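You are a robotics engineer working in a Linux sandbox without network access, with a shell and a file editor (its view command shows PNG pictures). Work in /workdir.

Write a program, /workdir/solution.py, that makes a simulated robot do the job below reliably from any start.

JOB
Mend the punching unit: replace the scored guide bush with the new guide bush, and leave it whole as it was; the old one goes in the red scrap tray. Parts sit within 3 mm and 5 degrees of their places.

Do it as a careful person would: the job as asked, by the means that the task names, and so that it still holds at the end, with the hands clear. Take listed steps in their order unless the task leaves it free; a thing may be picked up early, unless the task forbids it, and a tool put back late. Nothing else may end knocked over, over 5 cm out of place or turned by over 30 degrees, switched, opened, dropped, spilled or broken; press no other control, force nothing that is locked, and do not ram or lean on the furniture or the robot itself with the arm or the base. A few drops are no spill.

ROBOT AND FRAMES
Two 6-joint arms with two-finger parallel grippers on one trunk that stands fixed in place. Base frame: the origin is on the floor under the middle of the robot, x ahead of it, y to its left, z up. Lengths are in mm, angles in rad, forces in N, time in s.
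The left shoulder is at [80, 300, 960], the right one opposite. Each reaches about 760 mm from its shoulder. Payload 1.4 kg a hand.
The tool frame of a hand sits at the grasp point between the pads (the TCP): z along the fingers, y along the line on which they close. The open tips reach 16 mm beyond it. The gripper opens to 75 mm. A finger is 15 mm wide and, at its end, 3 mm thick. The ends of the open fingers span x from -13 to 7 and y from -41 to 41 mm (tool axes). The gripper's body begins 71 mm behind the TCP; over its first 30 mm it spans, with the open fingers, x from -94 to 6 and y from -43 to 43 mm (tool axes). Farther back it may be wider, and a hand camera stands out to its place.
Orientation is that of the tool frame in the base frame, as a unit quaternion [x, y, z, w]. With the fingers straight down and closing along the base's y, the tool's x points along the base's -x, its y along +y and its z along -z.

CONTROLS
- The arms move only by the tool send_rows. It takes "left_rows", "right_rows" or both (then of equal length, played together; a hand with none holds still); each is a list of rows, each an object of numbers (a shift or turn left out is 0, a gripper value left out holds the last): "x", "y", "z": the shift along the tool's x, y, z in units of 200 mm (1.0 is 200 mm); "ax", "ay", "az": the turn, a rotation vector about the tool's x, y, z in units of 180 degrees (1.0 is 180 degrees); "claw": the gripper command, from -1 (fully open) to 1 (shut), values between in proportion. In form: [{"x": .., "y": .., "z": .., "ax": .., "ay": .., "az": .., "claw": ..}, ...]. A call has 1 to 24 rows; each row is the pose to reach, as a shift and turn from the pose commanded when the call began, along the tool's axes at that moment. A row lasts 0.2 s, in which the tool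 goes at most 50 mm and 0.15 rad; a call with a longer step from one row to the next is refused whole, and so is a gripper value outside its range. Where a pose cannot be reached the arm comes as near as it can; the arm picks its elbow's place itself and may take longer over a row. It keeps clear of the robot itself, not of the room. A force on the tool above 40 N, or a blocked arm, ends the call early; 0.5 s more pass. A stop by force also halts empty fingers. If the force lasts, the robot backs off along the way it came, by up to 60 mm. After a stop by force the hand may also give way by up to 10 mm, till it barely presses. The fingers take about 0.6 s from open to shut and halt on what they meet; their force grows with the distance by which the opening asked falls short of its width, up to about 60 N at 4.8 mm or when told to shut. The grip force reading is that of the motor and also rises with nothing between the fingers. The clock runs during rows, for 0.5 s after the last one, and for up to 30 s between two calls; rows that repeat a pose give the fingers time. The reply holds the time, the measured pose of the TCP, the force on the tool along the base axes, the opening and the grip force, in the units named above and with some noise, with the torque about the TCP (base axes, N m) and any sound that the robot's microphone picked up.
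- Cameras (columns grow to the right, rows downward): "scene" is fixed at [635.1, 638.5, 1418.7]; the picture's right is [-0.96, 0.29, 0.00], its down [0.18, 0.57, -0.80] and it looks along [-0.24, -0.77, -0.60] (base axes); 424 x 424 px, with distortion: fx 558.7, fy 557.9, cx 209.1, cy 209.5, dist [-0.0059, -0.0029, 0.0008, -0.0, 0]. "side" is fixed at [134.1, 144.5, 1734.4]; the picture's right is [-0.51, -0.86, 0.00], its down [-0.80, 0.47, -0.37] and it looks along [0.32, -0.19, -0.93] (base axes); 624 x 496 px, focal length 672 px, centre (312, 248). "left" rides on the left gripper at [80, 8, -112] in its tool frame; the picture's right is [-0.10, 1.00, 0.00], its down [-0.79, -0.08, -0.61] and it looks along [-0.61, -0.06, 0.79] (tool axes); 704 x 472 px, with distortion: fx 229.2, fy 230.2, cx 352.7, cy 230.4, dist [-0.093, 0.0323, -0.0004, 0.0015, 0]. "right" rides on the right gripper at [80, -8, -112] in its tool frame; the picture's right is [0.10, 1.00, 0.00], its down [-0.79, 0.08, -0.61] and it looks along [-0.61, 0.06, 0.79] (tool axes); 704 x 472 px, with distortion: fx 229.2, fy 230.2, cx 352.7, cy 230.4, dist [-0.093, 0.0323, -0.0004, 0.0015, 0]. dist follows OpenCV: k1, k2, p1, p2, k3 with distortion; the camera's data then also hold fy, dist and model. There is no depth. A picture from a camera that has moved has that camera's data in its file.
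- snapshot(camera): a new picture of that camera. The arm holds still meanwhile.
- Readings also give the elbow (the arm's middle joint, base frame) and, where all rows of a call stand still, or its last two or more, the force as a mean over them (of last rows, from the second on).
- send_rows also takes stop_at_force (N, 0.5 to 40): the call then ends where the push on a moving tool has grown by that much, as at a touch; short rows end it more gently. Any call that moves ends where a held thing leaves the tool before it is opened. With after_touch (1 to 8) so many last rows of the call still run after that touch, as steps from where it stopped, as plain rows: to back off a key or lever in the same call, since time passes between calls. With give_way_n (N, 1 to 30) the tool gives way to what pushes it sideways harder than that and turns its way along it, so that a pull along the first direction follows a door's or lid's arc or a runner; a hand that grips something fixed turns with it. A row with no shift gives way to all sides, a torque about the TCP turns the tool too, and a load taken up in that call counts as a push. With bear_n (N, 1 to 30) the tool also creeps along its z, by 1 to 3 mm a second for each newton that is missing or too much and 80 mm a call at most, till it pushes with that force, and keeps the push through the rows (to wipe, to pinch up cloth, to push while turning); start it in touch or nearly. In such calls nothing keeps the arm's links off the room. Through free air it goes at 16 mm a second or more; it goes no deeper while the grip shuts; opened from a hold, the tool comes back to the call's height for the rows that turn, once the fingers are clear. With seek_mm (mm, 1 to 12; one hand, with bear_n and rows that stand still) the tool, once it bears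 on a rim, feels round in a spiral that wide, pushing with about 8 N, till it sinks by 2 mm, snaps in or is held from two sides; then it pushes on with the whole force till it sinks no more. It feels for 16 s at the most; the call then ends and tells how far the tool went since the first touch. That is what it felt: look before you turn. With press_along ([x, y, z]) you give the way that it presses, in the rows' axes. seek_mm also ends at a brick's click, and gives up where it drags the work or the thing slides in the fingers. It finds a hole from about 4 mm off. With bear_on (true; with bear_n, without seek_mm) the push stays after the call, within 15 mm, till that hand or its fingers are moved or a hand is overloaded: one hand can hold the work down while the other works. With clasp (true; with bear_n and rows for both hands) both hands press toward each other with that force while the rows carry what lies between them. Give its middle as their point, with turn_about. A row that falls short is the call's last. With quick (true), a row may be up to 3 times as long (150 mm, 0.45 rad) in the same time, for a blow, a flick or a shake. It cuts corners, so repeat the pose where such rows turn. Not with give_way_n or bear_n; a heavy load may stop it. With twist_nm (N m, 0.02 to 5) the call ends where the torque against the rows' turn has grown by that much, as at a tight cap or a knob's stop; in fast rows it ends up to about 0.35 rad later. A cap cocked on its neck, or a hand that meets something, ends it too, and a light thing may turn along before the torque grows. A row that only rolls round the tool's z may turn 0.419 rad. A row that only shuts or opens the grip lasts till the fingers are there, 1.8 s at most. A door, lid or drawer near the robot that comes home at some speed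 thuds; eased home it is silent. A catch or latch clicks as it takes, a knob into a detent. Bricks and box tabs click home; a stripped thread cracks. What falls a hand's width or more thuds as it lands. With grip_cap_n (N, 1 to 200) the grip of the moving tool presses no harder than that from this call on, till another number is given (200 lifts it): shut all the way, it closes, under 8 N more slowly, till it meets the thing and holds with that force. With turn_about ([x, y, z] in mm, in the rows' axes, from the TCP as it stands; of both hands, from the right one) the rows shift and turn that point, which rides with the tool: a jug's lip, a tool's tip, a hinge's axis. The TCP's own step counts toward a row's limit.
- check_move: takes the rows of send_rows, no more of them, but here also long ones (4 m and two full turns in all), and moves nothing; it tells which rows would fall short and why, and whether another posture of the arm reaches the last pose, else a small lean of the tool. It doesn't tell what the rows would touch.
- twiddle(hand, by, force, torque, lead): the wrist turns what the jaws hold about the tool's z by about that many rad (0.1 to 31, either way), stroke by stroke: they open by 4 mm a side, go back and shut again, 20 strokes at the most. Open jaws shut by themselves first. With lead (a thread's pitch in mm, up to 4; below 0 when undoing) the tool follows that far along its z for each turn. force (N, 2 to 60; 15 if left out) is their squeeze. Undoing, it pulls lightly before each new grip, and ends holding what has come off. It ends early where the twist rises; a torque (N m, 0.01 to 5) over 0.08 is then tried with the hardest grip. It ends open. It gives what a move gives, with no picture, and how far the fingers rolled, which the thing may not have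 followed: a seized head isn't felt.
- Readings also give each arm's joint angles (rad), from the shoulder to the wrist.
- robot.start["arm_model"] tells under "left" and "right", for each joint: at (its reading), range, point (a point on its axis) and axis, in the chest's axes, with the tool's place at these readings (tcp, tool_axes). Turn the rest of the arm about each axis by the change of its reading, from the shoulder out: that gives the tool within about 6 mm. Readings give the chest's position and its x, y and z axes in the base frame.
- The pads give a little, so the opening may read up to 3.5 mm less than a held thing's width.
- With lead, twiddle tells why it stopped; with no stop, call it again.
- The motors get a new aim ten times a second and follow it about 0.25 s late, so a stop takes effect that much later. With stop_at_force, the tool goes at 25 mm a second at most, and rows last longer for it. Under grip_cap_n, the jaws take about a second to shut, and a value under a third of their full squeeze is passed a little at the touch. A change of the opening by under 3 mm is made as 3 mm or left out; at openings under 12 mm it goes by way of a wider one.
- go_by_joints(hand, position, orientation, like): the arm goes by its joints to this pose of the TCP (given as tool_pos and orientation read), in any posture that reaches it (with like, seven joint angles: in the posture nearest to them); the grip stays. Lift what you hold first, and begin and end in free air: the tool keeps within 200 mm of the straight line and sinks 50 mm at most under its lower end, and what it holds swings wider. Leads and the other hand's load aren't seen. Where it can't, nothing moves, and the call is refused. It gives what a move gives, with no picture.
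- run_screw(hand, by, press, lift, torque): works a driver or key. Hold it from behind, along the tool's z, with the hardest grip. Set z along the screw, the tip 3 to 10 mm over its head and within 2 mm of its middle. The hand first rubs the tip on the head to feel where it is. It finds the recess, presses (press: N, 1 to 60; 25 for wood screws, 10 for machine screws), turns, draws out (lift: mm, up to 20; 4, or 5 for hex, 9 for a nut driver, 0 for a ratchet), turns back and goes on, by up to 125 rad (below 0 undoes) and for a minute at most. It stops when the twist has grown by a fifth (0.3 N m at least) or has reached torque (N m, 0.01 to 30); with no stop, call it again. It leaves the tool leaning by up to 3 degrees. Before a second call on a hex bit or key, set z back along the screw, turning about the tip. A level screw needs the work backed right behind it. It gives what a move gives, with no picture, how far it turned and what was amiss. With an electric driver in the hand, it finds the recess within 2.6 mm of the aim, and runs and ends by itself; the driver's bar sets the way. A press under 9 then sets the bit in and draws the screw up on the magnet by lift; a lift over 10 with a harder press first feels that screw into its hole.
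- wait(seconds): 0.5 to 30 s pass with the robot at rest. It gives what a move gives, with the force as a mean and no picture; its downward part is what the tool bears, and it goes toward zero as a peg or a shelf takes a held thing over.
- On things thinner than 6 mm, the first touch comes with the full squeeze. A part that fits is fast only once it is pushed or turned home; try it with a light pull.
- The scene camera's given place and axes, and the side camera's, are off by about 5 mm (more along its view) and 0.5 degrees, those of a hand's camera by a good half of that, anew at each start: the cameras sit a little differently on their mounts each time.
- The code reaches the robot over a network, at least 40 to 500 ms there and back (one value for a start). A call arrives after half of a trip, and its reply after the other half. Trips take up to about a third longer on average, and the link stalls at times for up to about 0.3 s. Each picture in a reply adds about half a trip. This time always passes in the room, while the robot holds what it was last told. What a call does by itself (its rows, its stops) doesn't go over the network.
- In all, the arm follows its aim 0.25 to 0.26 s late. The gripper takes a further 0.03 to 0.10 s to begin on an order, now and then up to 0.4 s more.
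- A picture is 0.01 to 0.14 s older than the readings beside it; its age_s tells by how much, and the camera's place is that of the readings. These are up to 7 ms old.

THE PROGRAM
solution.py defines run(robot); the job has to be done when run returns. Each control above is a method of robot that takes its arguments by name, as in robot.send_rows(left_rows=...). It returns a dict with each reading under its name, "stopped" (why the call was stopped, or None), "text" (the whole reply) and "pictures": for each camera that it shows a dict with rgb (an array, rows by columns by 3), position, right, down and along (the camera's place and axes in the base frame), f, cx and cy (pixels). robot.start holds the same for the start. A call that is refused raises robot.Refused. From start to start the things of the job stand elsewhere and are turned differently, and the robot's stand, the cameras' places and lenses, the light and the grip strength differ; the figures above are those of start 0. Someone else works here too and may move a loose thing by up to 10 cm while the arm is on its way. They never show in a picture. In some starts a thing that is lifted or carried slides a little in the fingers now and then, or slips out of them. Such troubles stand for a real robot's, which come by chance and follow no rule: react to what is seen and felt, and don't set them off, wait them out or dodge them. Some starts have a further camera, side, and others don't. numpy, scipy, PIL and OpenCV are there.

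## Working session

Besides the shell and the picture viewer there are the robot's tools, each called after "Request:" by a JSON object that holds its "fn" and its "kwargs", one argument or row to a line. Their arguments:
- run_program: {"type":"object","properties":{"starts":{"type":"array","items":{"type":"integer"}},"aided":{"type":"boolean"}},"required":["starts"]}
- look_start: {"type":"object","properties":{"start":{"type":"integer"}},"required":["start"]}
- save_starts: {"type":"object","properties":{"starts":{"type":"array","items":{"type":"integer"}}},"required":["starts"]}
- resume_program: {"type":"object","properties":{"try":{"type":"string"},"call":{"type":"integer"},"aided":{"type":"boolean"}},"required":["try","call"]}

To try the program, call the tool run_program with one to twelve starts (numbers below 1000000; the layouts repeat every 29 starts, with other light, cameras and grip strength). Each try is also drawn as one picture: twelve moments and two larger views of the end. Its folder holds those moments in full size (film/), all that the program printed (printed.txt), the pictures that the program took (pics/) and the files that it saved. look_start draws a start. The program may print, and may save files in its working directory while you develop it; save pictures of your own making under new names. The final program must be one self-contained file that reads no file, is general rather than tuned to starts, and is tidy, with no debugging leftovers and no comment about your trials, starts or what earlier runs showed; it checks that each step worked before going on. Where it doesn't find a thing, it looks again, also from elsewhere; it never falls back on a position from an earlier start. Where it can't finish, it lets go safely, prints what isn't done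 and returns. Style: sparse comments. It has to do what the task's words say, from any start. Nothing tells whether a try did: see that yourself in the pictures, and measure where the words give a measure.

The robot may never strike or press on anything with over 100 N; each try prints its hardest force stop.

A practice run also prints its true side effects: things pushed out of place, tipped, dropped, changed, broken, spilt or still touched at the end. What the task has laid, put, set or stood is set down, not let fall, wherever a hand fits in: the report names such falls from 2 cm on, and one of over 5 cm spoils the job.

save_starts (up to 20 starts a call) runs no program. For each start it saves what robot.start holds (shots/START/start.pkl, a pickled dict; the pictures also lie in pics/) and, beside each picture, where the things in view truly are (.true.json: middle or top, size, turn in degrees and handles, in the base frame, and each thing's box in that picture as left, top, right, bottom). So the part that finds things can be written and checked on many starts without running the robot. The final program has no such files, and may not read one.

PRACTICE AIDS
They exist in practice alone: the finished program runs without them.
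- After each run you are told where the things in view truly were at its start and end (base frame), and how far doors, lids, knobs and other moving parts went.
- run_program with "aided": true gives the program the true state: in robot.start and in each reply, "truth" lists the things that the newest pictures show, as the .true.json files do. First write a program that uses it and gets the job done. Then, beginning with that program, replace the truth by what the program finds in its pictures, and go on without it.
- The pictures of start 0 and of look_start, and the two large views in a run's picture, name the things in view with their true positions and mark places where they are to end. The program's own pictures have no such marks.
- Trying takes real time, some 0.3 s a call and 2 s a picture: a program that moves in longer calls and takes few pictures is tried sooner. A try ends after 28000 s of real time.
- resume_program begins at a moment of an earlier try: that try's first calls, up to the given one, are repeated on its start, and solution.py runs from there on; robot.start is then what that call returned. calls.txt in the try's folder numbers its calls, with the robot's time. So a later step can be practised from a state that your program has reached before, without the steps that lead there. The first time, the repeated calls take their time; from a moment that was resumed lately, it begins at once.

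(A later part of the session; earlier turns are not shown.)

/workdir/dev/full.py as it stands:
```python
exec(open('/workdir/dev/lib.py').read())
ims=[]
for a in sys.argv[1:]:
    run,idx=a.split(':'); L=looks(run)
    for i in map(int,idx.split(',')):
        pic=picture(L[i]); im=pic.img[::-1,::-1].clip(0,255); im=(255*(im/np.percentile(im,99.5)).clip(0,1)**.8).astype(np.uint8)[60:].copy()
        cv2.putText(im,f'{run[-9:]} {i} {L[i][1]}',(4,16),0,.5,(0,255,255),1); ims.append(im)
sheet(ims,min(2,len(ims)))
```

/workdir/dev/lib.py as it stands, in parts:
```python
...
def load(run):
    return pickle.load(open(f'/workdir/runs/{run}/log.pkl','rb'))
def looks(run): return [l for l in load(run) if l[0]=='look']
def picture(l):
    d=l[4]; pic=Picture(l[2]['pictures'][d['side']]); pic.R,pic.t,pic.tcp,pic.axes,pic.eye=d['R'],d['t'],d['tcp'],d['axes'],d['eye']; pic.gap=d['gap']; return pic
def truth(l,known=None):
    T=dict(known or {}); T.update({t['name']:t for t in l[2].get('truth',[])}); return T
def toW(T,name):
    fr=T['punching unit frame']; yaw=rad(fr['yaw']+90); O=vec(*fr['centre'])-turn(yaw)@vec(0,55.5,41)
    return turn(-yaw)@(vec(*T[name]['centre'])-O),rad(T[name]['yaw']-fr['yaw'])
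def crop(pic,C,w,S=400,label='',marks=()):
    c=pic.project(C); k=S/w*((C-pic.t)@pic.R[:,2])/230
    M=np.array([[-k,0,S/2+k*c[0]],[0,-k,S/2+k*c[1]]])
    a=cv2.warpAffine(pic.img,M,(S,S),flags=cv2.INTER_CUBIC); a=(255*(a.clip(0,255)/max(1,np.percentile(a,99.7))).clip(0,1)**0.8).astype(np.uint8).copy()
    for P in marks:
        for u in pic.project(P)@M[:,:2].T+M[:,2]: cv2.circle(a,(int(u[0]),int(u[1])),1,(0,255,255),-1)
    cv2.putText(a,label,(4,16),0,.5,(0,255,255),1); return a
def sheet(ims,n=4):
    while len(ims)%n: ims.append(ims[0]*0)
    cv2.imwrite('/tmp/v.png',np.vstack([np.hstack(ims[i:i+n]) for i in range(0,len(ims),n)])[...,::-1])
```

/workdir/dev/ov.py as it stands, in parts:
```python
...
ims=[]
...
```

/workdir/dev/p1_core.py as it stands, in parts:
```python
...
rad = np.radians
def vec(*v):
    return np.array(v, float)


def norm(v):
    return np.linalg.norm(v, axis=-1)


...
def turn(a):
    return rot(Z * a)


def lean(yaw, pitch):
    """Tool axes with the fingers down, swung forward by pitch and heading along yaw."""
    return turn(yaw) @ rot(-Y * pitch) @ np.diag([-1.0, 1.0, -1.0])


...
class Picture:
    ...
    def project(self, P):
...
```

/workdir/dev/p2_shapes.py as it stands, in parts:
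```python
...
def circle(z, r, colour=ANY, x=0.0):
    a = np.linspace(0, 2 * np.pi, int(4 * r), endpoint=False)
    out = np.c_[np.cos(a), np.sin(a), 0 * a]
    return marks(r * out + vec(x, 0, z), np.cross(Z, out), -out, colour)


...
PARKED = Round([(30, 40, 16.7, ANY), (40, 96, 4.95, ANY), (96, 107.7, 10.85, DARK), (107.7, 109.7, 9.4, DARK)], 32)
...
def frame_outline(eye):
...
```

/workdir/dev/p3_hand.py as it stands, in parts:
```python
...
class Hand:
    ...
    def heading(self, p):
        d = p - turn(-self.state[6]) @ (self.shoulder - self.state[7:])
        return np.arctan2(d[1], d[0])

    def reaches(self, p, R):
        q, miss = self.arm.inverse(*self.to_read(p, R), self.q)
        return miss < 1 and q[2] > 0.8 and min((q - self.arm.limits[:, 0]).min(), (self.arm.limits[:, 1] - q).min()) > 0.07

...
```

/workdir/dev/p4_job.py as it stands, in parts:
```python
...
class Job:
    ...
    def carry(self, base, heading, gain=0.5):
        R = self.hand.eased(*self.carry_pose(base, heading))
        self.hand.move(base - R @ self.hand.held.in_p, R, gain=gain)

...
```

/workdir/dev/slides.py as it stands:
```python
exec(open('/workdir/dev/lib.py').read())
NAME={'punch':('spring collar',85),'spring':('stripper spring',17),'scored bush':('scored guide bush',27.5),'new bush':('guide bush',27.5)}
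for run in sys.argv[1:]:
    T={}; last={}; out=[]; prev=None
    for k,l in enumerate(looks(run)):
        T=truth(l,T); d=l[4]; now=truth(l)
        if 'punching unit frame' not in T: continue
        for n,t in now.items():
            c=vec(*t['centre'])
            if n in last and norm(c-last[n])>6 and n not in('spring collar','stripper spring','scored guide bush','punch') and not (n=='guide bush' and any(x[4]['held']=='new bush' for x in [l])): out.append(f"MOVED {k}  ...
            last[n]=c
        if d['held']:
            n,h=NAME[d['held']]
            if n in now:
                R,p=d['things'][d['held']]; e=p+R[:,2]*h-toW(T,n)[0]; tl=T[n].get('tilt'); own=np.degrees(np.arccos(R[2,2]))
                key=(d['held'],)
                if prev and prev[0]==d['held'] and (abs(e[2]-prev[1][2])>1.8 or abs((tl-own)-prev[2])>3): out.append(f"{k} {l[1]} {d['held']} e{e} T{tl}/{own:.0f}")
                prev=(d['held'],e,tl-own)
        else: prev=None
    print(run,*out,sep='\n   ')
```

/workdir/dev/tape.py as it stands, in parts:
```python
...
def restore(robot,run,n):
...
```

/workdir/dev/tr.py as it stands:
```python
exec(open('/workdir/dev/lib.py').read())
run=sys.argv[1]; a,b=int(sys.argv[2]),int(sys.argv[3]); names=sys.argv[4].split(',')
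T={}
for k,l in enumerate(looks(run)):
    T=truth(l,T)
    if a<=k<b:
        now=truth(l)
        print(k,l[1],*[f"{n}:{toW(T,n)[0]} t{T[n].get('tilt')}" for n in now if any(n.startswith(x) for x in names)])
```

```bash
cd /workdir; sed -i "s/            c=vec(\*t\['centre'\])/            if 'centre' not in t: continue\n            c=vec(*t['centre'])/" dev/slides.py; python3 dev/slides.py $(ls runs | grep -E '^02[234]') | cut -c1-150
```

```text
022_start0
   MOVED 9 headed punch [-2. -2. 95.]
   MOVED 10 headed punch [ 16. -88. -95.]
   MOVED 11 headed punch [ 2. -4. -6.]
   MOVED 12 headed punch [ -2.   0. -13.]
   MOVED 13 headed punch [-1.  1. 10.]
   MOVED 14 headed punch [  1.   2. -11.]
   MOVED 15 headed punch [ 0.  1. 11.]
   MOVED 16 headed punch [  0.  -3. -14.]
   MOVED 17 headed punch [ 1. -1. 12.]
   MOVED 18 headed punch [ -1.   2. -12.]
   MOVED 19 headed punch [-2.  1. 11.]
   MOVED 20 headed punch [  2.  -2. -12.]
   MOVED 21 headed punch [ 1. -1. -7.]
   MOVED 22 headed punch [  0.   0. -15.]
023_start0
   MOVED 7 headed punch [ 0. -1. 91.]
   MOVED 8 headed punch [ 13. -90. -89.]
   MOVED 9 headed punch [  0.  -2. -12.]
   MOVED 10 headed punch [  1.   0. -11.]
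   MOVED 11 headed punch [ 0.  0. -9.]
   MOVED 12 headed punch [  1.   0. -10.]
   28 lift scored bush e[5.7 2.  3.4] T18/1
023_start1
   MOVED 7 headed punch [-1.  0. 93.]
   MOVED 8 headed punch [ 10. -94. -92.]
   MOVED 9 headed punch [ 5.  1. -9.]
   MOVED 10 headed punch [  0.   0. -15.]
   MOVED 11 headed punch [ 0.  0. -8.]
   MOVED 12 headed punch [ 0.  0. -9.]
   28 lift scored bush e[ 3.   2.9 -0.6] T11/1
   MOVED 52 headed punch [-2.  0. 40.]
   MOVED 53 headed punch [-14.  93.  98.]
   MOVED 54 headed punch [ 3.  1. -6.]
   MOVED 55 headed punch [ -2.   1. -31.]
   MOVED 56 headed punch [  1.   0. -14.]
   MOVED 57 headed punch [ 0. -1. -9.]
   MOVED 58 headed punch [  0.   0. -30.]
   MOVED 59 headed punch [ 0. -1. -8.]
023_start2
   MOVED 7 headed punch [-1.  0. 94.]
   MOVED 8 headed punch [ 20. -89. -92.]
   MOVED 9 headed punch [-142.  -13.  148.]
   MOVED 10 headed punch [ 132.   13. -148.]
   MOVED 11 headed punch [  3.  -5. -12.]
   MOVED 12 headed punch [  1.   2. -12.]
   MOVED 13 headed punch [ 0.  0. -8.]
   MOVED 14 headed punch [  1.   0. -10.]
   MOVED 55 headed punch [-3.  1. 39.]
   MOVED 56 headed punch [-11.  94.  99.]
   MOVED 57 headed punch [-2. -1. -7.]
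   MOVED 58 headed punch [  3.  -4. -31.]
   MOVED 59 headed punch [ 1.  1. -7.]
   MOVED 60 headed punch [-4.  2.  8.]
   MOVED 61 headed punch [ 1.  0. -8.]
   MOVED 62 headed punch [ 0. -3.  6.]
   MOVED 63 headed punch [ 3.  1. -6.]
   MOVED 64 headed punch [-1.  0.  8.]
   MOVED 65 headed punch [  0.   0. -17.]
   MOVED 66 headed punch [-1.  0. -8.]
   MOVED 67 headed punch [  1.   0. -28.]
   MOVED 68 headed punch [ 0.  0. -7.]
023_start3
   MOVED 7 headed punch [-1.  1. 96.]
   MOVED 8 headed punch [ 22. -84. -92.]
   MOVED 9 headed punch [ -7. -10. -14.]
   MOVED 10 headed punch [  0.   0. -10.]
   MOVED 12 headed punch [  0.  -1. -15.]
   MOVED 13 headed punch [-6. -2.  0.]
024_start16
   MOVED 7 headed punch [-1. -1. 94.]
   MOVED 8 headed punch [  23. -123.  -91.]
   MOVED 9 headed punch [  0.   0. -10.]
   MOVED 10 headed punch [ -1.   1. -16.]
   MOVED 11 headed punch [  0.   0. -10.]
   MOVED 12 headed punch [ 1.  0. -7.]
   30 wring scored bush e[0.9 0.  3.9] T1/0
   MOVED 52 guide bush [0. 0. 8.]
   MOVED 53 guide bush [ 0.  0. 10.]
   MOVED 54 guide bush [ 0.  0. -8.]
   MOVED 55 guide bush [0. 0. 7.]
   MOVED 57 guide bush [ 0.  0. -9.]
   MOVED 60 guide bush [ 0.  0. -9.]
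024_start17
   MOVED 7 headed punch [-1.  0. 93.]
   MOVED 8 headed punch [ 18. -88. -90.]
   8 over punch e[ 1.3  2.1 -0. ] T1/1
   MOVED 9 headed punch [ -4.  -5. -13.]
   MOVED 10 headed punch [  0.   0. -12.]
   MOVED 11 headed punch [ 0.  0. -8.]
   MOVED 12 headed punch [  1.   1. -10.]
   32 wring scored bush e[ 1.1 -0.   0.3] T0/2
   33 lift scored bush e[ 1.4 -0.1 -1.2] T4/1
   34 over scored bush e[-0.4 -2.3  0.1] T1/2
   42 over new bush e[ 1.   0.5 -2.4] T1/2
   MOVED 61 headed punch [-4. -1. 38.]
   MOVED 62 headed punch [-13.  88. 100.]
   MOVED 63 headed punch [ 4.  6. -4.]
   MOVED 64 headed punch [ -2.   0. -35.]
   MOVED 65 headed punch [  1.   0. -11.]
   MOVED 67 headed punch [  1.  -1. -32.]
   MOVED 68 headed punch [  0.   0. -10.]
024_start18
   MOVED 8 headed punch [-2.  0. 92.]
   MOVED 9 headed punch [ 77. -54. -89.]
   MOVED 10 headed punch [ -3.  -2. -13.]
   MOVED 11 headed punch [  3.  -1. -10.]
   MOVED 12 headed punch [ 0.  0. -8.]
   MOVED 13 headed punch [  1.   0. -12.]
024_start22
   MOVED 7 headed punch [ 1.  0. 95.]
   MOVED 8 headed punch [ 16. -85. -92.]
   MOVED 9 headed punch [ -2.  -9. -13.]
   MOVED 10 headed punch [ -1.   0. -11.]
   MOVED 11 headed punch [ 0.  0. -8.]
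   MOVED 12 headed punch [  1.   1. -11.]
   MOVED 58 headed punch [-1.  0. 37.]
   MOVED 59 headed punch [-10.  95. 103.]
   MOVED 60 headed punch [ -4.   1. -10.]
   MOVED 61 headed punch [  1.   0. -30.]
   MOVED 62 headed punch [  2.  -1. -13.]
   MOVED 64 headed punch [  1.   0. -29.]
   MOVED 65 headed punch [ -1.   0. -12.]
024_start25
   MOVED 7 headed punch [ 1.  1. 93.]
   MOVED 8 headed punch [  58. -116.  -89.]
   MOVED 9 headed punch [-134.  -18.  145.]
   MOVED 10 headed punch [-67.  77.  -2.]
   MOVED 11 headed punch [ 181.  -58. -147.]
   MOVED 12 headed punch [  6. -17. -10.]
   MOVED 13 headed punch [  0. -11.  -6.]
   MOVED 22 headed punch [6. 0. 9.]
   MOVED 23 headed punch [-3. -1. -9.]
   MOVED 28 headed punch [4. 0. 8.]
   MOVED 29 headed punch [-6.  0. -8.]
   MOVED 30 headed punch [-5.  2.  4.]
   MOVED 32 headed punch [ 4. -1.  7.]
   MOVED 33 headed punch [-3. -2. -7.]
   MOVED 35 headed punch [ 7.  4. -3.]
   MOVED 36 headed punch [-2. -1. 17.]
   MOVED 37 headed punch [ -3.   9. -11.]
   MOVED 38 headed punch [ -1.   3. -12.]
   MOVED 39 headed punch [  0.   0. -10.]
   MOVED 40 headed punch [ 0.  0. -8.]
   MOVED 87 headed punch [-4.  0. 37.]
   MOVED 88 headed punch [-37. 129. 105.]
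   MOVED 89 headed punch [ -5.   1. -11.]
   MOVED 90 headed punch [  0.   0. -31.]
   MOVED 91 headed punch [ 3.  1. -9.]
   MOVED 92 headed punch [ 0.  0. -7.]
   MOVED 93 headed punch [  0.   0. -32.]
   MOVED 94 headed punch [  0.  -1. -12.]
024_start27
   MOVED 9 headed punch [ 0.  0. 95.]
   MOVED 10 headed punch [ 75. -55. -94.]
   10 over punch e[0.8 0.2 0.8] T1/1
   MOVED 11 headed punch [ -1.  -1. -12.]
   MOVED 12 headed punch [  1.   0. -12.]
   MOVED 13 headed punch [ 0.  0. -8.]
   MOVED 14 headed punch [ 0.  0. -9.]
   MOVED 52 guide bush [ 0.  0. 14.]
   MOVED 54 guide bush [ 0.  0. -7.]
   MOVED 57 guide bush [ -1.   0. -11.]
   MOVED 58 guide bush [1. 0. 7.]
   MOVED 60 guide bush [  0.   0. -11.]
   MOVED 61 guide bush [0. 0. 8.]
024_start28
   MOVED 7 headed punch [-1.  2. 95.]
   MOVED 8 headed punch [ 21. -86. -94.]
   MOVED 9 headed punch [ -3. -10. -10.]
   MOVED 10 headed punch [ -3.   0. -12.]
   MOVED 11 headed punch [ 0.  0. -7.]
   MOVED 12 headed punch [  1.   2. -12.]
024_start3
   MOVED 7 headed punch [-1.  1. 95.]
   MOVED 8 headed punch [ 21. -84. -92.]
   MOVED 9 headed punch [ -5.  -9. -11.]
   MOVED 10 headed punch [ -2.  -1. -13.]
   MOVED 11 headed punch [ 1.  0. -7.]
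   MOVED 12 headed punch [  1.   0. -12.]
   32 lift scored bush e[2.2 0.4 2.3] T2/1
   MOVED 61 headed punch [-1.  0. 38.]
   MOVED 62 headed punch [-12.  91. 100.]
   MOVED 63 headed punch [ 2.  4. -6.]
   MOVED 64 headed punch [ -2.   0. -34.]
   MOVED 65 headed punch [ 1.  0. -9.]
   MOVED 67 headed punch [  0.  -1. -34.]
   MOVED 68 headed punch [  0.   0. -10.]
024_start4
   MOVED 7 headed punch [-2. -1. 95.]
   MOVED 8 headed punch [  38. -114.  -93.]
   MOVED 9 headed punch [  2.  -1. -13.]
   MOVED 10 headed punch [ 3. -2. -9.]
   MOVED 11 headed punch [ 0.  0. -9.]
   MOVED 12 headed punch [  1.   0. -11.]
   31 lift scored bush e[0.7 1.4 0.6] T5/1
   MOVED 55 headed punch [-3. -1. 39.]
   MOVED 56 headed punch [-38. 117. 100.]
   MOVED 57 headed punch [-2.  2. -6.]
   MOVED 58 headed punch [  1.   1. -33.]
   MOVED 59 headed punch [  0.   0. -11.]
   MOVED 60 headed punch [  0.   0. -10.]
   MOVED 61 headed punch [  0.  -1. -31.]
   MOVED 62 headed punch [ 0.  0. -8.]
024_start5
   MOVED 7 headed punch [ 1. -1. 93.]
   MOVED 8 headed punch [ 14. -89. -93.]
   MOVED 9 headed punch [ 0. -1. -8.]
   MOVED 10 headed punch [ -2.  -3. -14.]
   MOVED 11 headed punch [ 1.  0. -9.]
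   MOVED 12 headed punch [ 0.  1. -9.]
   31 lift scored bush e[ 1.8  1.  -0.9] T8/1
   32 over scored bush e[-0.4  0.   1. ] T8/1
   MOVED 57 headed punch [-3. -2. 37.]
   MOVED 58 headed punch [-16.  94. 102.]
   MOVED 60 headed punch [  0.   0. -35.]
   MOVED 61 headed punch [ 5.  1. -6.]
   MOVED 62 headed punch [-3. -1.  8.]
   MOVED 63 headed punch [  0.   0. -14.]
   MOVED 64 headed punch [ 0.  0. -7.]
   MOVED 65 headed punch [  0.   0. -30.]
   MOVED 66 headed punch [  0.   0. -10.]
024_start7
   MOVED 8 headed punch [ 0.  1. 96.]
   MOVED 9 headed punch [ 17. -83. -92.]
   MOVED 10 headed punch [ -3. -11. -12.]
   MOVED 11 headed punch [ -1.   0. -14.]
   MOVED 12 headed punch [ 0.  0. -9.]
   MOVED 13 headed punch [ 1.  0. -9.]
   MOVED 55 headed punch [-4.  0. 39.]
   MOVED 56 headed punch [-15.  92. 101.]
   MOVED 57 headed punch [ 7.  3. -5.]
   MOVED 58 headed punch [ -3.   0. -37.]
   MOVED 60 headed punch [-1. -1.  7.]
   MOVED 61 headed punch [  0.  -1. -14.]
   MOVED 62 headed punch [ 0.  0. -9.]
   MOVED 63 headed punch [  1.  -1. -28.]
   MOVED 64 headed punch [-1.  0. -9.]
024_start9
   MOVED 7 headed punch [-1.  0. 94.]
   MOVED 8 headed punch [-51. -71. -95.]
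   MOVED 9 headed punch [-4. -5. -8.]
   MOVED 10 headed punch [ -1.   1. -14.]
   MOVED 11 headed punch [ 0.  0. -8.]
   MOVED 12 headed punch [ 0. -1. -9.]
   MOVED 59 headed punch [-2.  1. 40.]
   MOVED 60 headed punch [59. 74. 98.]
   MOVED 61 headed punch [ 3.  1. -6.]
   MOVED 62 headed punch [ -1.   0. -32.]
   MOVED 63 headed punch [  0.   0. -12.]
   MOVED 64 headed punch [ 0.  0. -8.]
   MOVED 65 headed punch [  0.  -1. -30.]
   MOVED 66 headed punch [ -1.   0. -10.]
```

```bash
cd /workdir; python3 dev/show.py 024_start25 7 41 | cut -c1-250; python3 dev/tr.py 024_start25 8 41 headed,tool | awk 'NR%4==1'
```

```text
7 c23 lift 0.95/253 tcp(-2.4 -2.1 235.4) g32.7 part(-0.1 -0.7 137.1) tilt(0.5 -0.3) err(-0.3 -1.6 -1.9) T0 held 0.86 208 (1.8 1.1 -0.0) (0.3 -0.4 -0.0)
8 c25 over 0.26/53 tcp(38.7 -123.4 145.8) g32.7 part(43.4 -122.8 47.6) tilt(0.4 -0.0) err(-15.0 -7.3 -2.4) T0 held 0.9 216 (-0.5 -0.2 -0.0) (0.1 -0.2 -0.0)|seek 0.45 0.58 72 (28.1 -137.1 -0.2)|seek 0.17 0.2 44 (46.3 -117.3 0.0)
9 c27 view 0.91/242 tcp(-73.3 -130.0 292.3) g32.7 part(-73.8 -130.8 193.9) tilt(3.2 0.7) err(4.9 3.7 -1.2) T2 seek 0.39 0.36 68 (33.7 239.6 -0.0)|seek 0.36 0.29 51 (44.0 192.4 0.0)
10 c29 view 0.90/190 tcp(-133.8 -50.2 291.5) g32.7 part(-135.5 -50.4 193.1) tilt(3.7 1.2) err(10.9 7.9 -0.1) T2 seek 0.66 0.7 139 (43.8 -125.3 -0.1)
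11 c32 over 0.74/153 tcp(32.4 -126.3 144.5) g32.7 part(39.5 -125.5 46.3) tilt(-1.3 -0.2) err(-0.4 -11.3 0.3) T1 held 0.89 214 (-0.2 -0.1 -0.0) (0.1 -0.1 0.0)|seek 0.74 0.76 117 (43.4 -142.3 0.1)
12 c37 aim 0.98/159 tcp(40.1 -131.3 134.9) g32.7 part(44.2 -131.2 36.6) tilt(0.3 0.1) err(-0.3 0.4 0.6) T0 held 0.88 213 (0.8 0.2 -0.0) (0.2 -0.5 -0.0)|seek 0.19 0.19 42 (45.1 -142.7 -0.0)
13 c43 dip 0.98/128 tcp(40.4 -142.5 123.1) g32.7 part(45.8 -142.4 24.9) tilt(0.0 0.3) err(-0.2 1.5 -0.1) T0 head 0.51 4.5
14 c47 aim 0.97/150 tcp(36.3 -142.2 130.7) g32.7 part(40.9 -142.1 32.4) tilt(0.5 0.3) err(0.7 1.7 0.4) T0 held 0.85 204 (-1.3 -0.6 -0.0) (-0.0 0.2 -0.0)
15 c53 dip 0.97/131 tcp(40.0 -142.1 125.5) g32.7 part(45.0 -142.4 27.2) tilt(-0.5 0.1) err(-0.7 1.3 0.2) T1 head 0.7 3.0
16 c57 aim 0.97/148 tcp(38.4 -142.0 133.4) g32.7 part(42.4 -142.5 35.1) tilt(0.1 0.3) err(-1.4 1.3 1.1) T0 held 0.86 207 (0.6 -0.0 -0.0) (0.0 -0.3 0.0)|seek 0.36 0.31 64 (40.1 -145.4 0.1)
17 c63 dip 0.98/129 tcp(40.7 -142.4 125.1) g32.7 part(46.6 -142.7 26.8) tilt(-0.7 0.1) err(-0.4 1.0 0.8) T1 head 0.7 3.5
18 c67 aim 0.97/143 tcp(39.5 -141.7 132.7) g32.7 part(44.4 -141.9 34.3) tilt(-0.0 0.0) err(-0.6 0.6 0.3) T0 held 0.89 213 (0.2 -0.0 -0.0) (0.0 -0.3 0.0)|seek 0.23 0.33 67 (40.8 -143.0 0.1)
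19 c73 dip 0.96/127 tcp(40.4 -141.4 125.1) g32.7 part(46.4 -141.5 26.8) tilt(-0.5 0.0) err(-0.4 1.0 -0.2) T1 head 0.69 3.0
20 c77 aim 0.99/154 tcp(36.1 -141.7 131.0) g32.7 part(40.3 -142.0 32.6) tilt(0.4 0.1) err(0.0 0.7 0.6) T0 held 0.82 197 (-0.4 0.1 -0.0) (0.1 -0.1 -0.0)
21 c83 dip 0.99/138 tcp(38.6 -141.6 126.2) g32.7 part(43.2 -141.7 27.7) tilt(0.0 0.0) err(-0.8 0.8 -0.3) T0 head 0.71 1.5
22 c87 aim 0.98/141 tcp(43.4 -141.7 137.4) g32.7 part(48.9 -142.0 39.1) tilt(-0.5 0.1) err(-0.9 0.7 0.0) T1 held 0.88 213 (0.5 0.0 -0.0) (0.1 -0.4 0.0)|seek 0.24 0.21 45 (49.9 -146.4 -0.0)
23 c93 dip 0.95/123 tcp(42.6 -142.7 126.6) g32.7 part(48.7 -142.9 28.2) tilt(-0.6 0.1) err(-0.1 0.8 0.2) T1 head 0.62 2.5
24 c97 aim 0.96/144 tcp(38.7 -142.0 134.1) g32.7 part(43.9 -142.1 35.7) tilt(0.0 0.0) err(-0.1 1.4 0.7) T0 held 0.9 218 (-0.3 0.1 -0.0) (0.0 -0.2 0.0)|seek 0.26 0.27 56 (40.4 -144.7 0.1)
25 c103 dip 0.96/126 tcp(39.8 -140.9 124.7) g32.7 part(45.9 -140.8 26.3) tilt(-0.7 -0.0) err(-0.1 1.7 0.3) T1 head 0.72 3.5
26 c107 aim 0.97/151 tcp(36.9 -141.6 132.0) g32.7 part(41.4 -141.9 33.4) tilt(0.3 0.2) err(-0.2 0.9 0.4) T0 held 0.83 201 (-0.9 -0.2 0.0) (0.0 0.5 -0.0)|seek 0.22 0.35 73 (40.7 -144.0 0.1)
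27 c113 dip 0.96/123 tcp(42.9 -142.8 127.5) g32.7 part(48.1 -143.2 29.1) tilt(-0.7 0.1) err(-1.0 0.5 0.1) T1 head 0.65 2.0
28 c117 aim 0.95/130 tcp(44.7 -142.6 136.2) g32.7 part(49.7 -142.7 37.7) tilt(-0.6 0.0) err(-1.2 0.8 -0.3) T1 held 0.88 212 (0.9 0.1 0.0) (-0.0 -0.0 -0.0)|seek 0.27 0.18 38 (46.8 -145.9 0.0)
29 c123 dip 0.99/128 tcp(41.2 -142.5 125.1) g32.7 part(46.5 -142.5 26.7) tilt(-0.2 0.0) err(0.1 1.0 -0.3) T0 head 0.71 3.5
30 c127 aim 0.96/153 tcp(35.9 -141.0 132.6) g32.7 part(40.1 -141.2 34.0) tilt(0.4 0.1) err(-0.3 1.4 0.0) T0 held 0.85 206 (-0.2 0.3 -0.0) (0.0 -0.1 -0.0)|seek 0.35 0.36 74 (40.5 -143.1 0.1)
31 c133 dip 0.99/135 tcp(39.6 -141.0 127.9) g32.7 part(45.5 -140.8 29.4) tilt(-0.7 0.0) err(-0.5 0.8 0.4) T1 head 0.69 0.5
32 c137 aim 0.97/142 tcp(42.3 -141.6 136.1) g32.7 part(47.8 -141.6 37.6) tilt(-0.5 0.1) err(-0.9 1.1 0.6) T1 held 0.85 204 (0.3 -0.3 0.0) (-0.1 -0.1 -0.0)|seek 0.26 0.18 38 (47.7 -145.2 -0.0)
33 c143 dip 0.96/123 tcp(41.6 -144.1 125.6) g32.7 part(47.2 -144.3 27.1) tilt(-0.3 0.1) err(-0.4 0.3 0.1) T0 head 0.67 3.0
34 c147 aim 0.98/146 tcp(37.5 -143.4 131.0) g32.7 part(41.6 -143.6 32.4) tilt(0.5 0.0) err(0.4 1.0 -0.6) T0 held 0.87 209 (-0.5 0.4 -0.0) (0.1 0.0 -0.0)|seek 0.43 0.35 73 (39.1 -146.9 0.1)
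35 c153 dip 0.97/127 tcp(43.3 -139.4 127.3) g32.7 part(49.2 -139.2 28.9) tilt(-0.8 0.1) err(-1.0 1.4 -0.1) T1 head 0.66 1.5
36 c156 over 0.95/168 tcp(41.2 -139.9 145.9) g32.7 part(45.9 -140.2 47.4) tilt(-0.1 0.4) err(-0.3 0.9 0.4) T0 held 0.86 206 (0.8 -0.4 0.1) (0.0 -0.2 0.0)|seek 0.65 0.74 149 (43.5 -129.5 0.0)
37 c161 aim 0.97/172 tcp(37.9 -130.5 134.6) g32.7 part(43.4 -130.3 36.1) tilt(-0.1 -0.1) err(0.2 2.0 0.1) T0 held 0.89 215 (0.6 0.0 0.0) (-0.0 -0.5 -0.0)|seek 0.58 0.62 93 (43.4 -129.1 -0.0)
38 c167 dip 0.98/161 tcp(37.0 -128.9 122.1) g32.7 part(43.0 -128.6 23.6) tilt(-0.1 -0.1) err(0.9 0.6 -0.4) T0 head 0.69 -1.0
39 c169 dip 0.99/153 tcp(36.9 -128.7 113.3) g32.7 part(42.8 -128.6 14.9) tilt(-0.0 -0.0) err(0.8 0.8 0.9) T0 head 0.67 -1.0
40 c173 lower 0.95/83 tcp(37.9 -128.4 56.4) g32.7 part(44.1 -127.9 -42.0) tilt(-0.2 -0.3) err(0.8 1.2 -0.0) T0 
8 over headed punch:[  59.  -115.5  102. ] t0 tool block:[  10.  -127.5   15. ] t0
12 aim headed punch:[  45.  -131.5   88. ] t0 tool block:[  10.  -127.5   15. ] t0
16 aim headed punch:[  43.  -143.5   86. ] t0 tool block:[  10.  -127.5   15. ] t0
20 aim headed punch:[  41.  -142.5   84. ] t0 tool block:[  10.  -127.5   15. ] t0
24 aim headed punch:[  44.  -143.5   87. ] t0 tool block:[  10.  -127.5   15. ] t0
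28 aim headed punch:[  51.  -143.5   90. ] t1 tool block:[  10.  -127.5   15. ] t0
32 aim headed punch:[  48.  -142.5   89. ] t1 tool block:[  10.  -127.5   15. ] t0
36 over headed punch:[  47.  -141.5   99. ] t0 tool block:[  10.  -127.5   15. ] t0
40 lower headed punch:[  43.  -129.5   58. ] t1 tool block:[  10.  -127.5   15. ] t0
```

```bash
cd /workdir; cat > /tmp/a.py <<'E'
exec(open('/workdir/dev/lib.py').read())
import json,os
for run in sorted(os.listdir('runs')):
    if run[:3] not in('023','024'): continue
    s=run.split('start')[1]; T0={}
    for f in glob.glob(f'shots/{s}/pics/*.true.json'):
        d=json.load(open(f)); d=d if isinstance(d,list) else d.get('things',d)
        T0.update({t['name']:t for t in d})
    seen={}
    for l in looks(run):
        for n,t in truth(l).items(): seen.setdefault(n,t)
    print(run,[(n,vec(*seen[n]['centre'])-T0[n]['centre']) for n in seen if n in T0 and 'centre' in T0[n] and norm(vec(*seen[n]['centre'])-T0[n]['centre'])>3])
print(list(T0))
E
python3 /tmp/a.py
```

```text
023_start0 []
023_start1 []
023_start2 []
023_start3 []
024_start16 []
024_start17 []
024_start18 []
024_start22 []
024_start25 []
024_start27 []
024_start28 []
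024_start3 []
024_start4 []
024_start5 []
024_start7 []
024_start9 []
['guide bush', 'stripper spring', 'spring collar', 'headed punch', 'scored guide bush', 'red scrap tray', 'tool block', 'punching unit frame', 'leaflet']
```

```bash
cd /workdir; python3 dev/show.py 024_start25 0 8 | cut -c1-200; cat dev/ov.py; cat > /tmp/a.py <<'E'
exec(open('/workdir/dev/lib.py').read())
L=looks('024_start25'); ims=[]
for i in range(2,14): s=L[i][4]['state']; print(i,s[:3],np.degrees(s[3:7]),s[7:])
for i in (8,11):
    pic=picture(L[i]); im=pic.img.clip(0,255).astype(np.uint8).copy()
    for u in pic.project(frame_outline(pic.t)[:,:3]): cv2.circle(im,(int(u[0]),int(u[1])),1,(0,255,255),-1)
    ims.append(im[::-1,::-1].copy())
sheet(ims,2)
E
python3 /tmp/a.py
```

```text
0 c3 lookout 0.00/0 tcp(289.4 299.9 1051.4) g75.0 
1 c4 lookout 0.00/0 tcp(288.6 -300.5 1050.9) g75.0 
2 c6 view 0.78/195 tcp(-108.6 -26.2 285.8) g75.0 seek 0.79 0.75 122 (-64.9 -115.3 -0.0)|seek 0.6 0.71 164 (44.2 -124.5 0.1)|seek 0.71 0.44 71 (-3.8 209.1 -0.0)
   plan punch (16.0 18.0 17.0)
3 c8 hover 0.96/237 tcp(-17.4 -25.8 139.7) g55.9 
4 c10 align 0.97/256 tcp(-2.3 -1.2 157.7) g55.9 
5 c16 around 0.98/258 tcp(-3.2 -0.8 144.3) g55.9 
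6 c18 gripped 0.97/257 tcp(-3.2 -0.9 144.2) g32.7 
7 c23 lift 0.95/253 tcp(-2.4 -2.1 235.4) g32.7 part(-0.1 -0.7 137.1) tilt(0.5 -0.3) err(-0.3 -1.6 -1.9) T0 held 0.86 208 (1.8 1.1 -0.0) (0.3 -0.4 -0.0)
exec(open('/workdir/dev/lib.py').read())
SH={'punch':PUNCH,'spring':SPRING,'scored bush':OLD_BUSH,'new bush':NEW_BUSH}
ims=[]
for a in sys.argv[1:]:
    run,i,name,zc,w=a.split(',');name=[n for n in SH if n.startswith(name)][0]
    l=looks(run)[int(i)]; pic=picture(l); R,p=l[4]['things'][name]
    e=SH[name].outline(R.T@(pic.t-p))[:,:3]@R.T+p
    ims.append(crop(pic,p+R[:,2]*float(zc),float(w),500,i,[e[::2]]))
sheet(ims,min(3,len(ims)))
2 [ 1.5  0.5 -0.5] [-4.7  5.   0.1  3.7] [ 474.4 -143.8  740.4]
3 [-14.2  -7.5  -1.4] [-1.1  2.2  6.1  6.9] [ 470.4 -129.7  742.7]
4 [-15.9  -5.1  -2.8] [-0.7  2.1  6.2  7. ] [ 469.8 -127.5  742.8]
5 [-15.9  -5.3  -2.7] [-0.7  2.   6.2  7. ] [ 469.8 -127.5  742.8]
6 [-15.9  -5.1  -2.8] [-0.7  2.   6.2  7. ] [ 469.8 -127.5  742.8]
7 [-15.3  -5.9  -4.7] [-0.3  2.   6.3  7. ] [ 469.8 -127.5  742.8]
8 [-15.3  -5.9  -4.7] [-0.3  2.   6.3  7. ] [ 469.8 -127.5  742.8]
9 [ 2.9 -7.4 -2.7] [-0.8  2.6  4.2  4.9] [ 470.9 -124.2  743.1]
10 [-4.5 -7.7 -2.3] [-0.6  3.8  2.8  4. ] [ 467.  -124.3  743.3]
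11 [ -9.3 -10.1  -1.1] [-0.8  2.   3.7  4.3] [ 467.  -124.2  743.3]
12 [-14.   -0.6  -0.5] [-0.8  2.   3.   3.8] [ 462.2 -126.1  743.4]
13 [-13.    0.7  -0.5] [-0.7  2.   3.   3.8] [ 461.8 -125.4  743.4]
```

View /tmp/v.png

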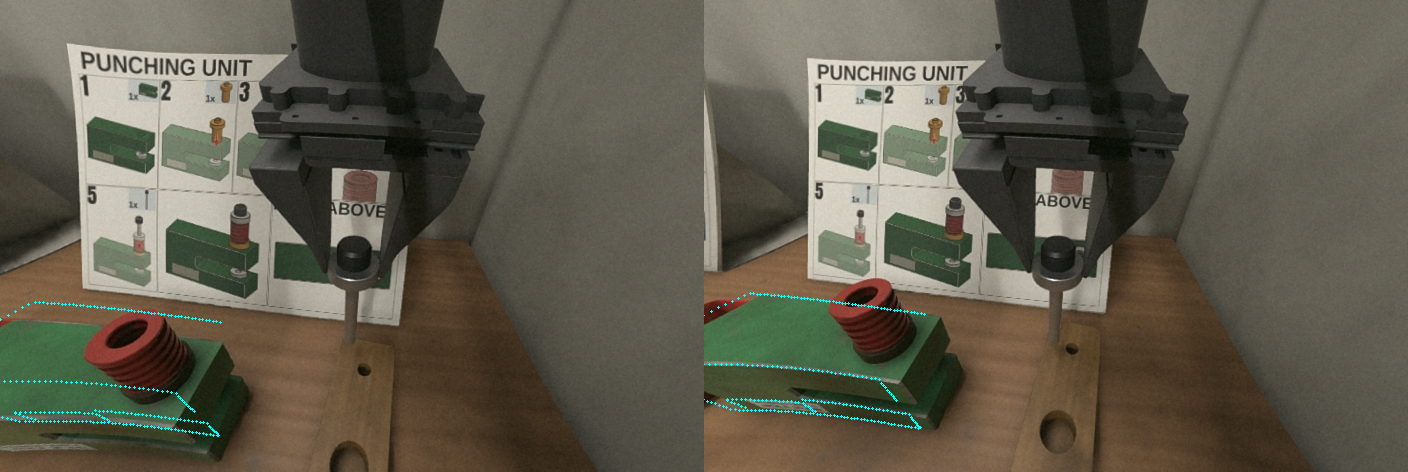

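```bash
cd /workdir
python3 dev/show.py 024_start18 23 40 | cut -c1-150; python3 dev/tr.py 024_start18 23 40 stripper; python3 dev/full.py 024_start18:24,25,26,27
```

```text
23 c83 lift 0.97/166 tcp(-1.7 2.3 138.5) g29.8 part(0.2 -0.2 109.4) tilt(0.2 -0.3) err(0.3 -0.6 0.4) T0 held 0.85 99 (-0.6 0.6 0.0) (-0.2 -0.4 -0.0)
   STOP 85 stopped in row 5 (left hand): the held thing left the tool; the commanded pose is now the measured one []
   drop the spring slipped out of the fingers
24 c86 lost 0.91/206 tcp(-1.4 43.6 147.8) g0.0 
25 c88 lost 0.91/211 tcp(-1.3 43.5 147.7) g74.8 
26 c90 view 0.81/221 tcp(-67.6 60.1 295.5) g74.8 
27 c92 view 0.78/211 tcp(-94.0 198.9 291.2) g74.8 
23 lift stripper spring:[ -0.    0.3 126. ] t0
24 lost stripper spring:[-7.8 44.9 97. ] t90
25 lost stripper spring:[-7.8 44.9 97. ] t90
26 view stripper spring:[-7.8 44.9 97. ] t90
27 view stripper spring:[-7.8 44.9 97. ] t90
```

View /tmp/v.png

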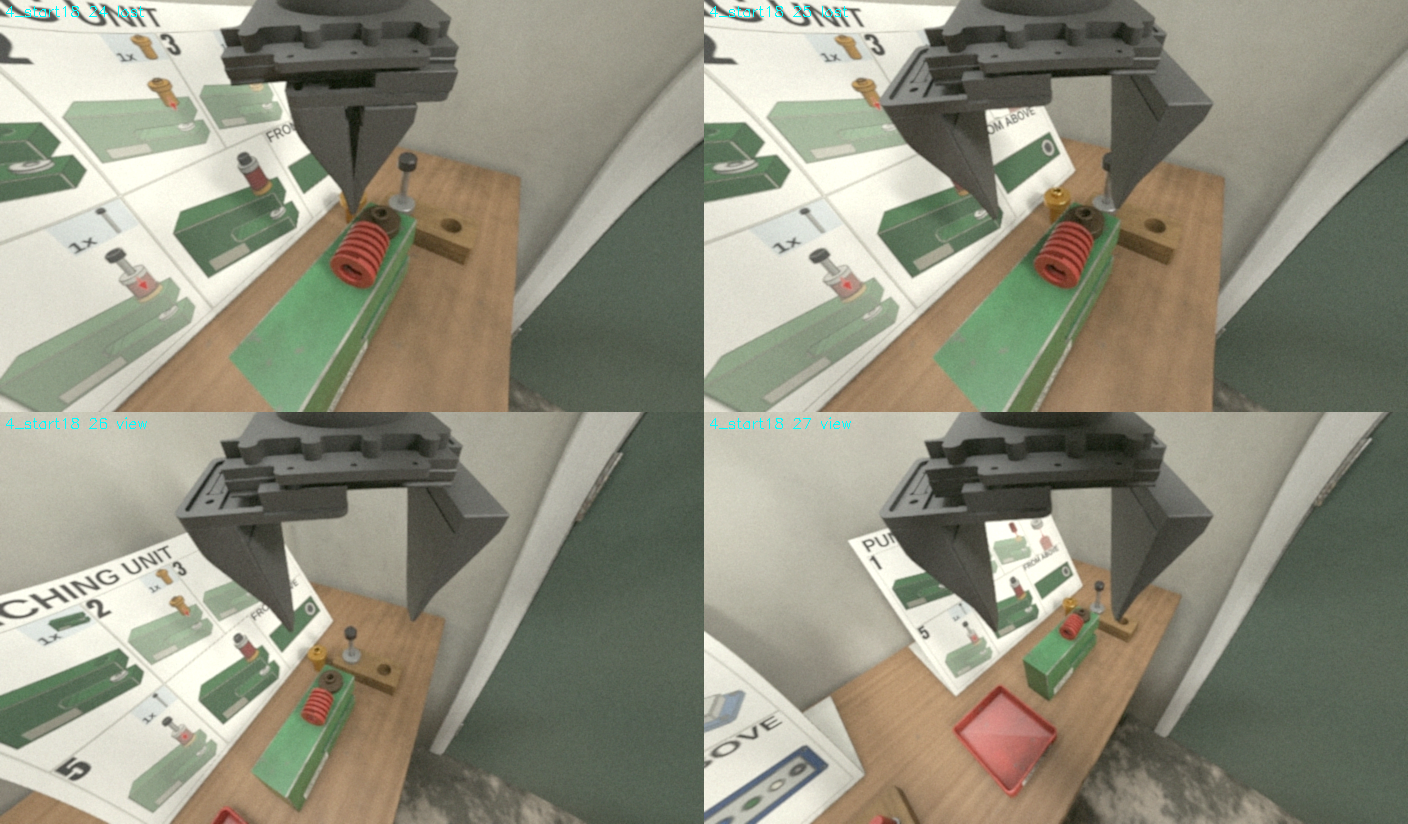

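```bash
cd /workdir; cat > /tmp/a.py <<'E'
exec(open('/workdir/dev/lib.py').read()); exec(open('/workdir/dev/p4_job.py').read()); exec(open('/workdir/dev/tape.py').read())
class Rb: pass
for run in ('024_start3','024_start9','024_start18'):
    job=restore(Rb(),run,40); h=job.hand; print(run,h.side,h.state[7:], h.arm.limits.round(2).tolist() if run[-1]=='3' else '')
    for name,p in (('top',vec(0,70,100)),('table',vec(-70,60,17)),('behind',vec(70,60,17))):
        s=''
        for sw in (0,30,-30,60,-60,90,-90,110):
            ok=[a for a in range(-60,101,5) if h.reaches(p,lean(h.heading(p)+rad(sw),rad(a)))]
            s+=f' {sw}:{min(ok)}..{max(ok)}' if ok else f' {sw}:-'
        print('  ',name,s)
E
python3 /tmp/a.py
```

```text
024_start3 right [ 473.7 -114.2  743.5] [[-2.58, 3.02], [-1.54, 2.06], [0.03, 3.05], [-1.54, 1.54], [0.03, 3.11], [-2.06, 2.06]]
   top  0:5..80 30:5..85 -30:5..80 60:0..90 -60:0..85 90:-35..50 -90:-35..50 110:-60..20
   table  0:-15..65 30:-15..70 -30:-15..70 60:-30..85 -60:-30..80 90:-60..55 -90:-60..50 110:-60..20
   behind  0:15..80 30:20..85 -30:20..80 60:20..90 -60:20..85 90:- -90:- 110:-60..-10
024_start9 right [ 351.  -459.8  742.6] 
   top  0:-15..70 30:-20..75 -30:-20..75 60:-35..85 -60:-35..80 90:-60..50 -90:-60..50 110:-60..20
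   table  0:-35..55 30:-40..65 -30:-40..65 60:-55..80 -60:-55..80 90:-60..45 -90:-60..45 110:-60..20
   behind  0:-10..65 30:-10..75 -30:-10..75 60:-25..85 -60:-25..85 90:-60..55 -90:-60..50 110:-60..20
024_start18 left [529.6 212.6 743.4] 
   top  0:-10..75 30:-10..80 -30:-10..80 60:-25..85 -60:-20..85 90:-60..50 -90:-55..55 110:-60..15
   table  0:-20..60 30:-25..70 -30:-25..70 60:-40..80 -60:-35..85 90:-60..45 -90:-60..55 110:-60..15
   behind  0:0..70 30:0..75 -30:0..75 60:-5..85 -60:-5..85 90:-45..50 -90:-30..60 110:-60..15
```

```bash
cd /workdir; cat > /tmp/a.py <<'E'
exec(open('/workdir/dev/lib.py').read())
import os
first={}; later={}
for run in sorted(os.listdir('runs')):
    if run[:3] not in('023','024'): continue
    n=0
    for k,l in enumerate(looks(run)):
        d=l[4]
        if not d['held']: n=0; continue
        for x in d['notes']:
            if x[0]=='held':
                v=x[3]@turn(np.arctan2(-d['axes'][0,1],d['axes'][1,1]))
                (later if n else first).setdefault(d['held'],[]).append(np.r_[x[1],v[:2]])
                if n and (norm(x[3])>1.5 or x[1]<.65): print(run[4:],k,l[1],d['held'],x[1],v,x[4])
                n+=1
np.set_printoptions(precision=2)
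for D in (first,later):
    for k,v in D.items(): v=np.array(v); print(k,len(v),v.mean(0),v.std(0),v[:,0].min())
E
python3 /tmp/a.py
```

```text
start0 29 over scored bush 0.47 [-2. -0.  0.] [-0.5  0.4 -0. ]
start1 29 over scored bush 0.42 [ 1.6 -0.2  0. ] [-1.2  0.2  0. ]
start3 33 over scored bush 0.41 [1.3 0.8 0. ] [-0.8  0.5 -0. ]
punch 26 [0.89 1.31 0.23] [0.02 0.55 0.34] 0.82
spring 30 [ 0.91 -0.08  0.15] [0.05 0.6  0.13] 0.78
scored bush 15 [ 0.73 -1.13 -0.07] [0.17 1.44 0.32] 0.37
new bush 14 [0.83 0.36 0.03] [0.07 0.44 0.38] 0.72
punch 67 [ 0.88  0.04 -0.02] [0.03 0.43 0.17] 0.82
spring 61 [0.87 0.03 0.  ] [0.05 0.18 0.14] 0.74
scored bush 16 [ 0.76 -0.11  0.  ] [0.17 0.83 0.27] 0.41
new bush 31 [0.84 0.04 0.03] [0.05 0.2  0.11] 0.74
```

```bash
cd /workdir; cat > /tmp/a.py <<'E'
exec(open('/workdir/dev/lib.py').read())
import json
L=looks('024_start18'); print(truth(L[23])['stripper spring']); print(truth(L[25])['stripper spring']); print(truth(L[25])['spring collar']); print(truth(L[25])['punching unit frame'])
seen=set()
for s in range(29):
    T={}
    for f in glob.glob(f'shots/{s}/pics/*.true.json'):
        d=json.load(open(f)); d=d if isinstance(d,list) else d.get('things',d); T.update({t['name']:t for t in d})
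    if 'leaflet' in T and 'centre' in T['leaflet']:
        k=(tuple(toW(T,'leaflet')[0].round(-1)),tuple(T['leaflet']['size']))
        if k not in seen: print(s,k,round(np.degrees(toW(T,'leaflet')[1])))
        seen.add(k)
    elif s<2: print(T.get('leaflet'))
ims=[crop(picture(L[i]),vec(-8,45,97),70,420) for i in (24,25)]+[crop(picture(L[21]),vec(0,0,110),70,420)]
sheet(ims,3)
E
python3 /tmp/a.py
```

```text
{'name': 'stripper spring', 'centre': [534.0, 220.0, 866.0], 'size': [32.0, 30.0, 34.0], 'yaw': -45.0, 'tilt': 0, 'foot_top_z': [849.0, 883.0]}
{'name': 'stripper spring', 'centre': [497.0, 246.0, 837.0], 'size': [32.0, 30.0, 34.0], 'yaw': -126.0, 'tilt': 90, 'foot_top_z': [817.0, 857.0]}
{'name': 'spring collar', 'centre': [607.0, 165.0, 775.0], 'size': [34.0, 34.0, 10.0], 'yaw': -4.0, 'tilt': 0, 'foot_top_z': [770.0, 780.0]}
{'name': 'punching unit frame', 'centre': [495.0, 259.0, 781.0], 'size': [163.0, 52.0, 82.0], 'yaw': -45.0, 'tilt': 0, 'foot_top_z': [740.0, 822.0]}
None
1 ((np.float64(200.0), np.float64(50.0), np.float64(130.0)), (420.0, 193.0, 265.0)) 4
2 ((np.float64(170.0), np.float64(-30.0), np.float64(130.0)), (420.0, 193.0, 265.0)) 0
5 ((np.float64(180.0), np.float64(20.0), np.float64(130.0)), (420.0, 193.0, 265.0)) 1
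6 ((np.float64(170.0), np.float64(-70.0), np.float64(130.0)), (420.0, 193.0, 265.0)) -2
7 ((np.float64(180.0), np.float64(-20.0), np.float64(130.0)), (420.0, 193.0, 265.0)) 1
9 ((np.float64(180.0), np.float64(60.0), np.float64(130.0)), (420.0, 193.0, 265.0)) 0
10 ((np.float64(180.0), np.float64(140.0), np.float64(130.0)), (420.0, 193.0, 265.0)) -2
11 ((np.float64(190.0), np.float64(-60.0), np.float64(130.0)), (420.0, 193.0, 265.0)) 6
13 ((np.float64(180.0), np.float64(-70.0), np.float64(130.0)), (420.0, 193.0, 265.0)) 5
15 ((np.float64(180.0), np.float64(40.0), np.float64(130.0)), (420.0, 193.0, 265.0)) 2
18 ((np.float64(210.0), np.float64(20.0), np.float64(130.0)), (420.0, 193.0, 265.0)) 0
20 ((np.float64(200.0), np.float64(-30.0), np.float64(130.0)), (420.0, 193.0, 265.0)) 0
21 ((np.float64(190.0), np.float64(-20.0), np.float64(130.0)), (420.0, 193.0, 265.0)) -2
23 ((np.float64(180.0), np.float64(100.0), np.float64(130.0)), (420.0, 193.0, 265.0)) -2
```

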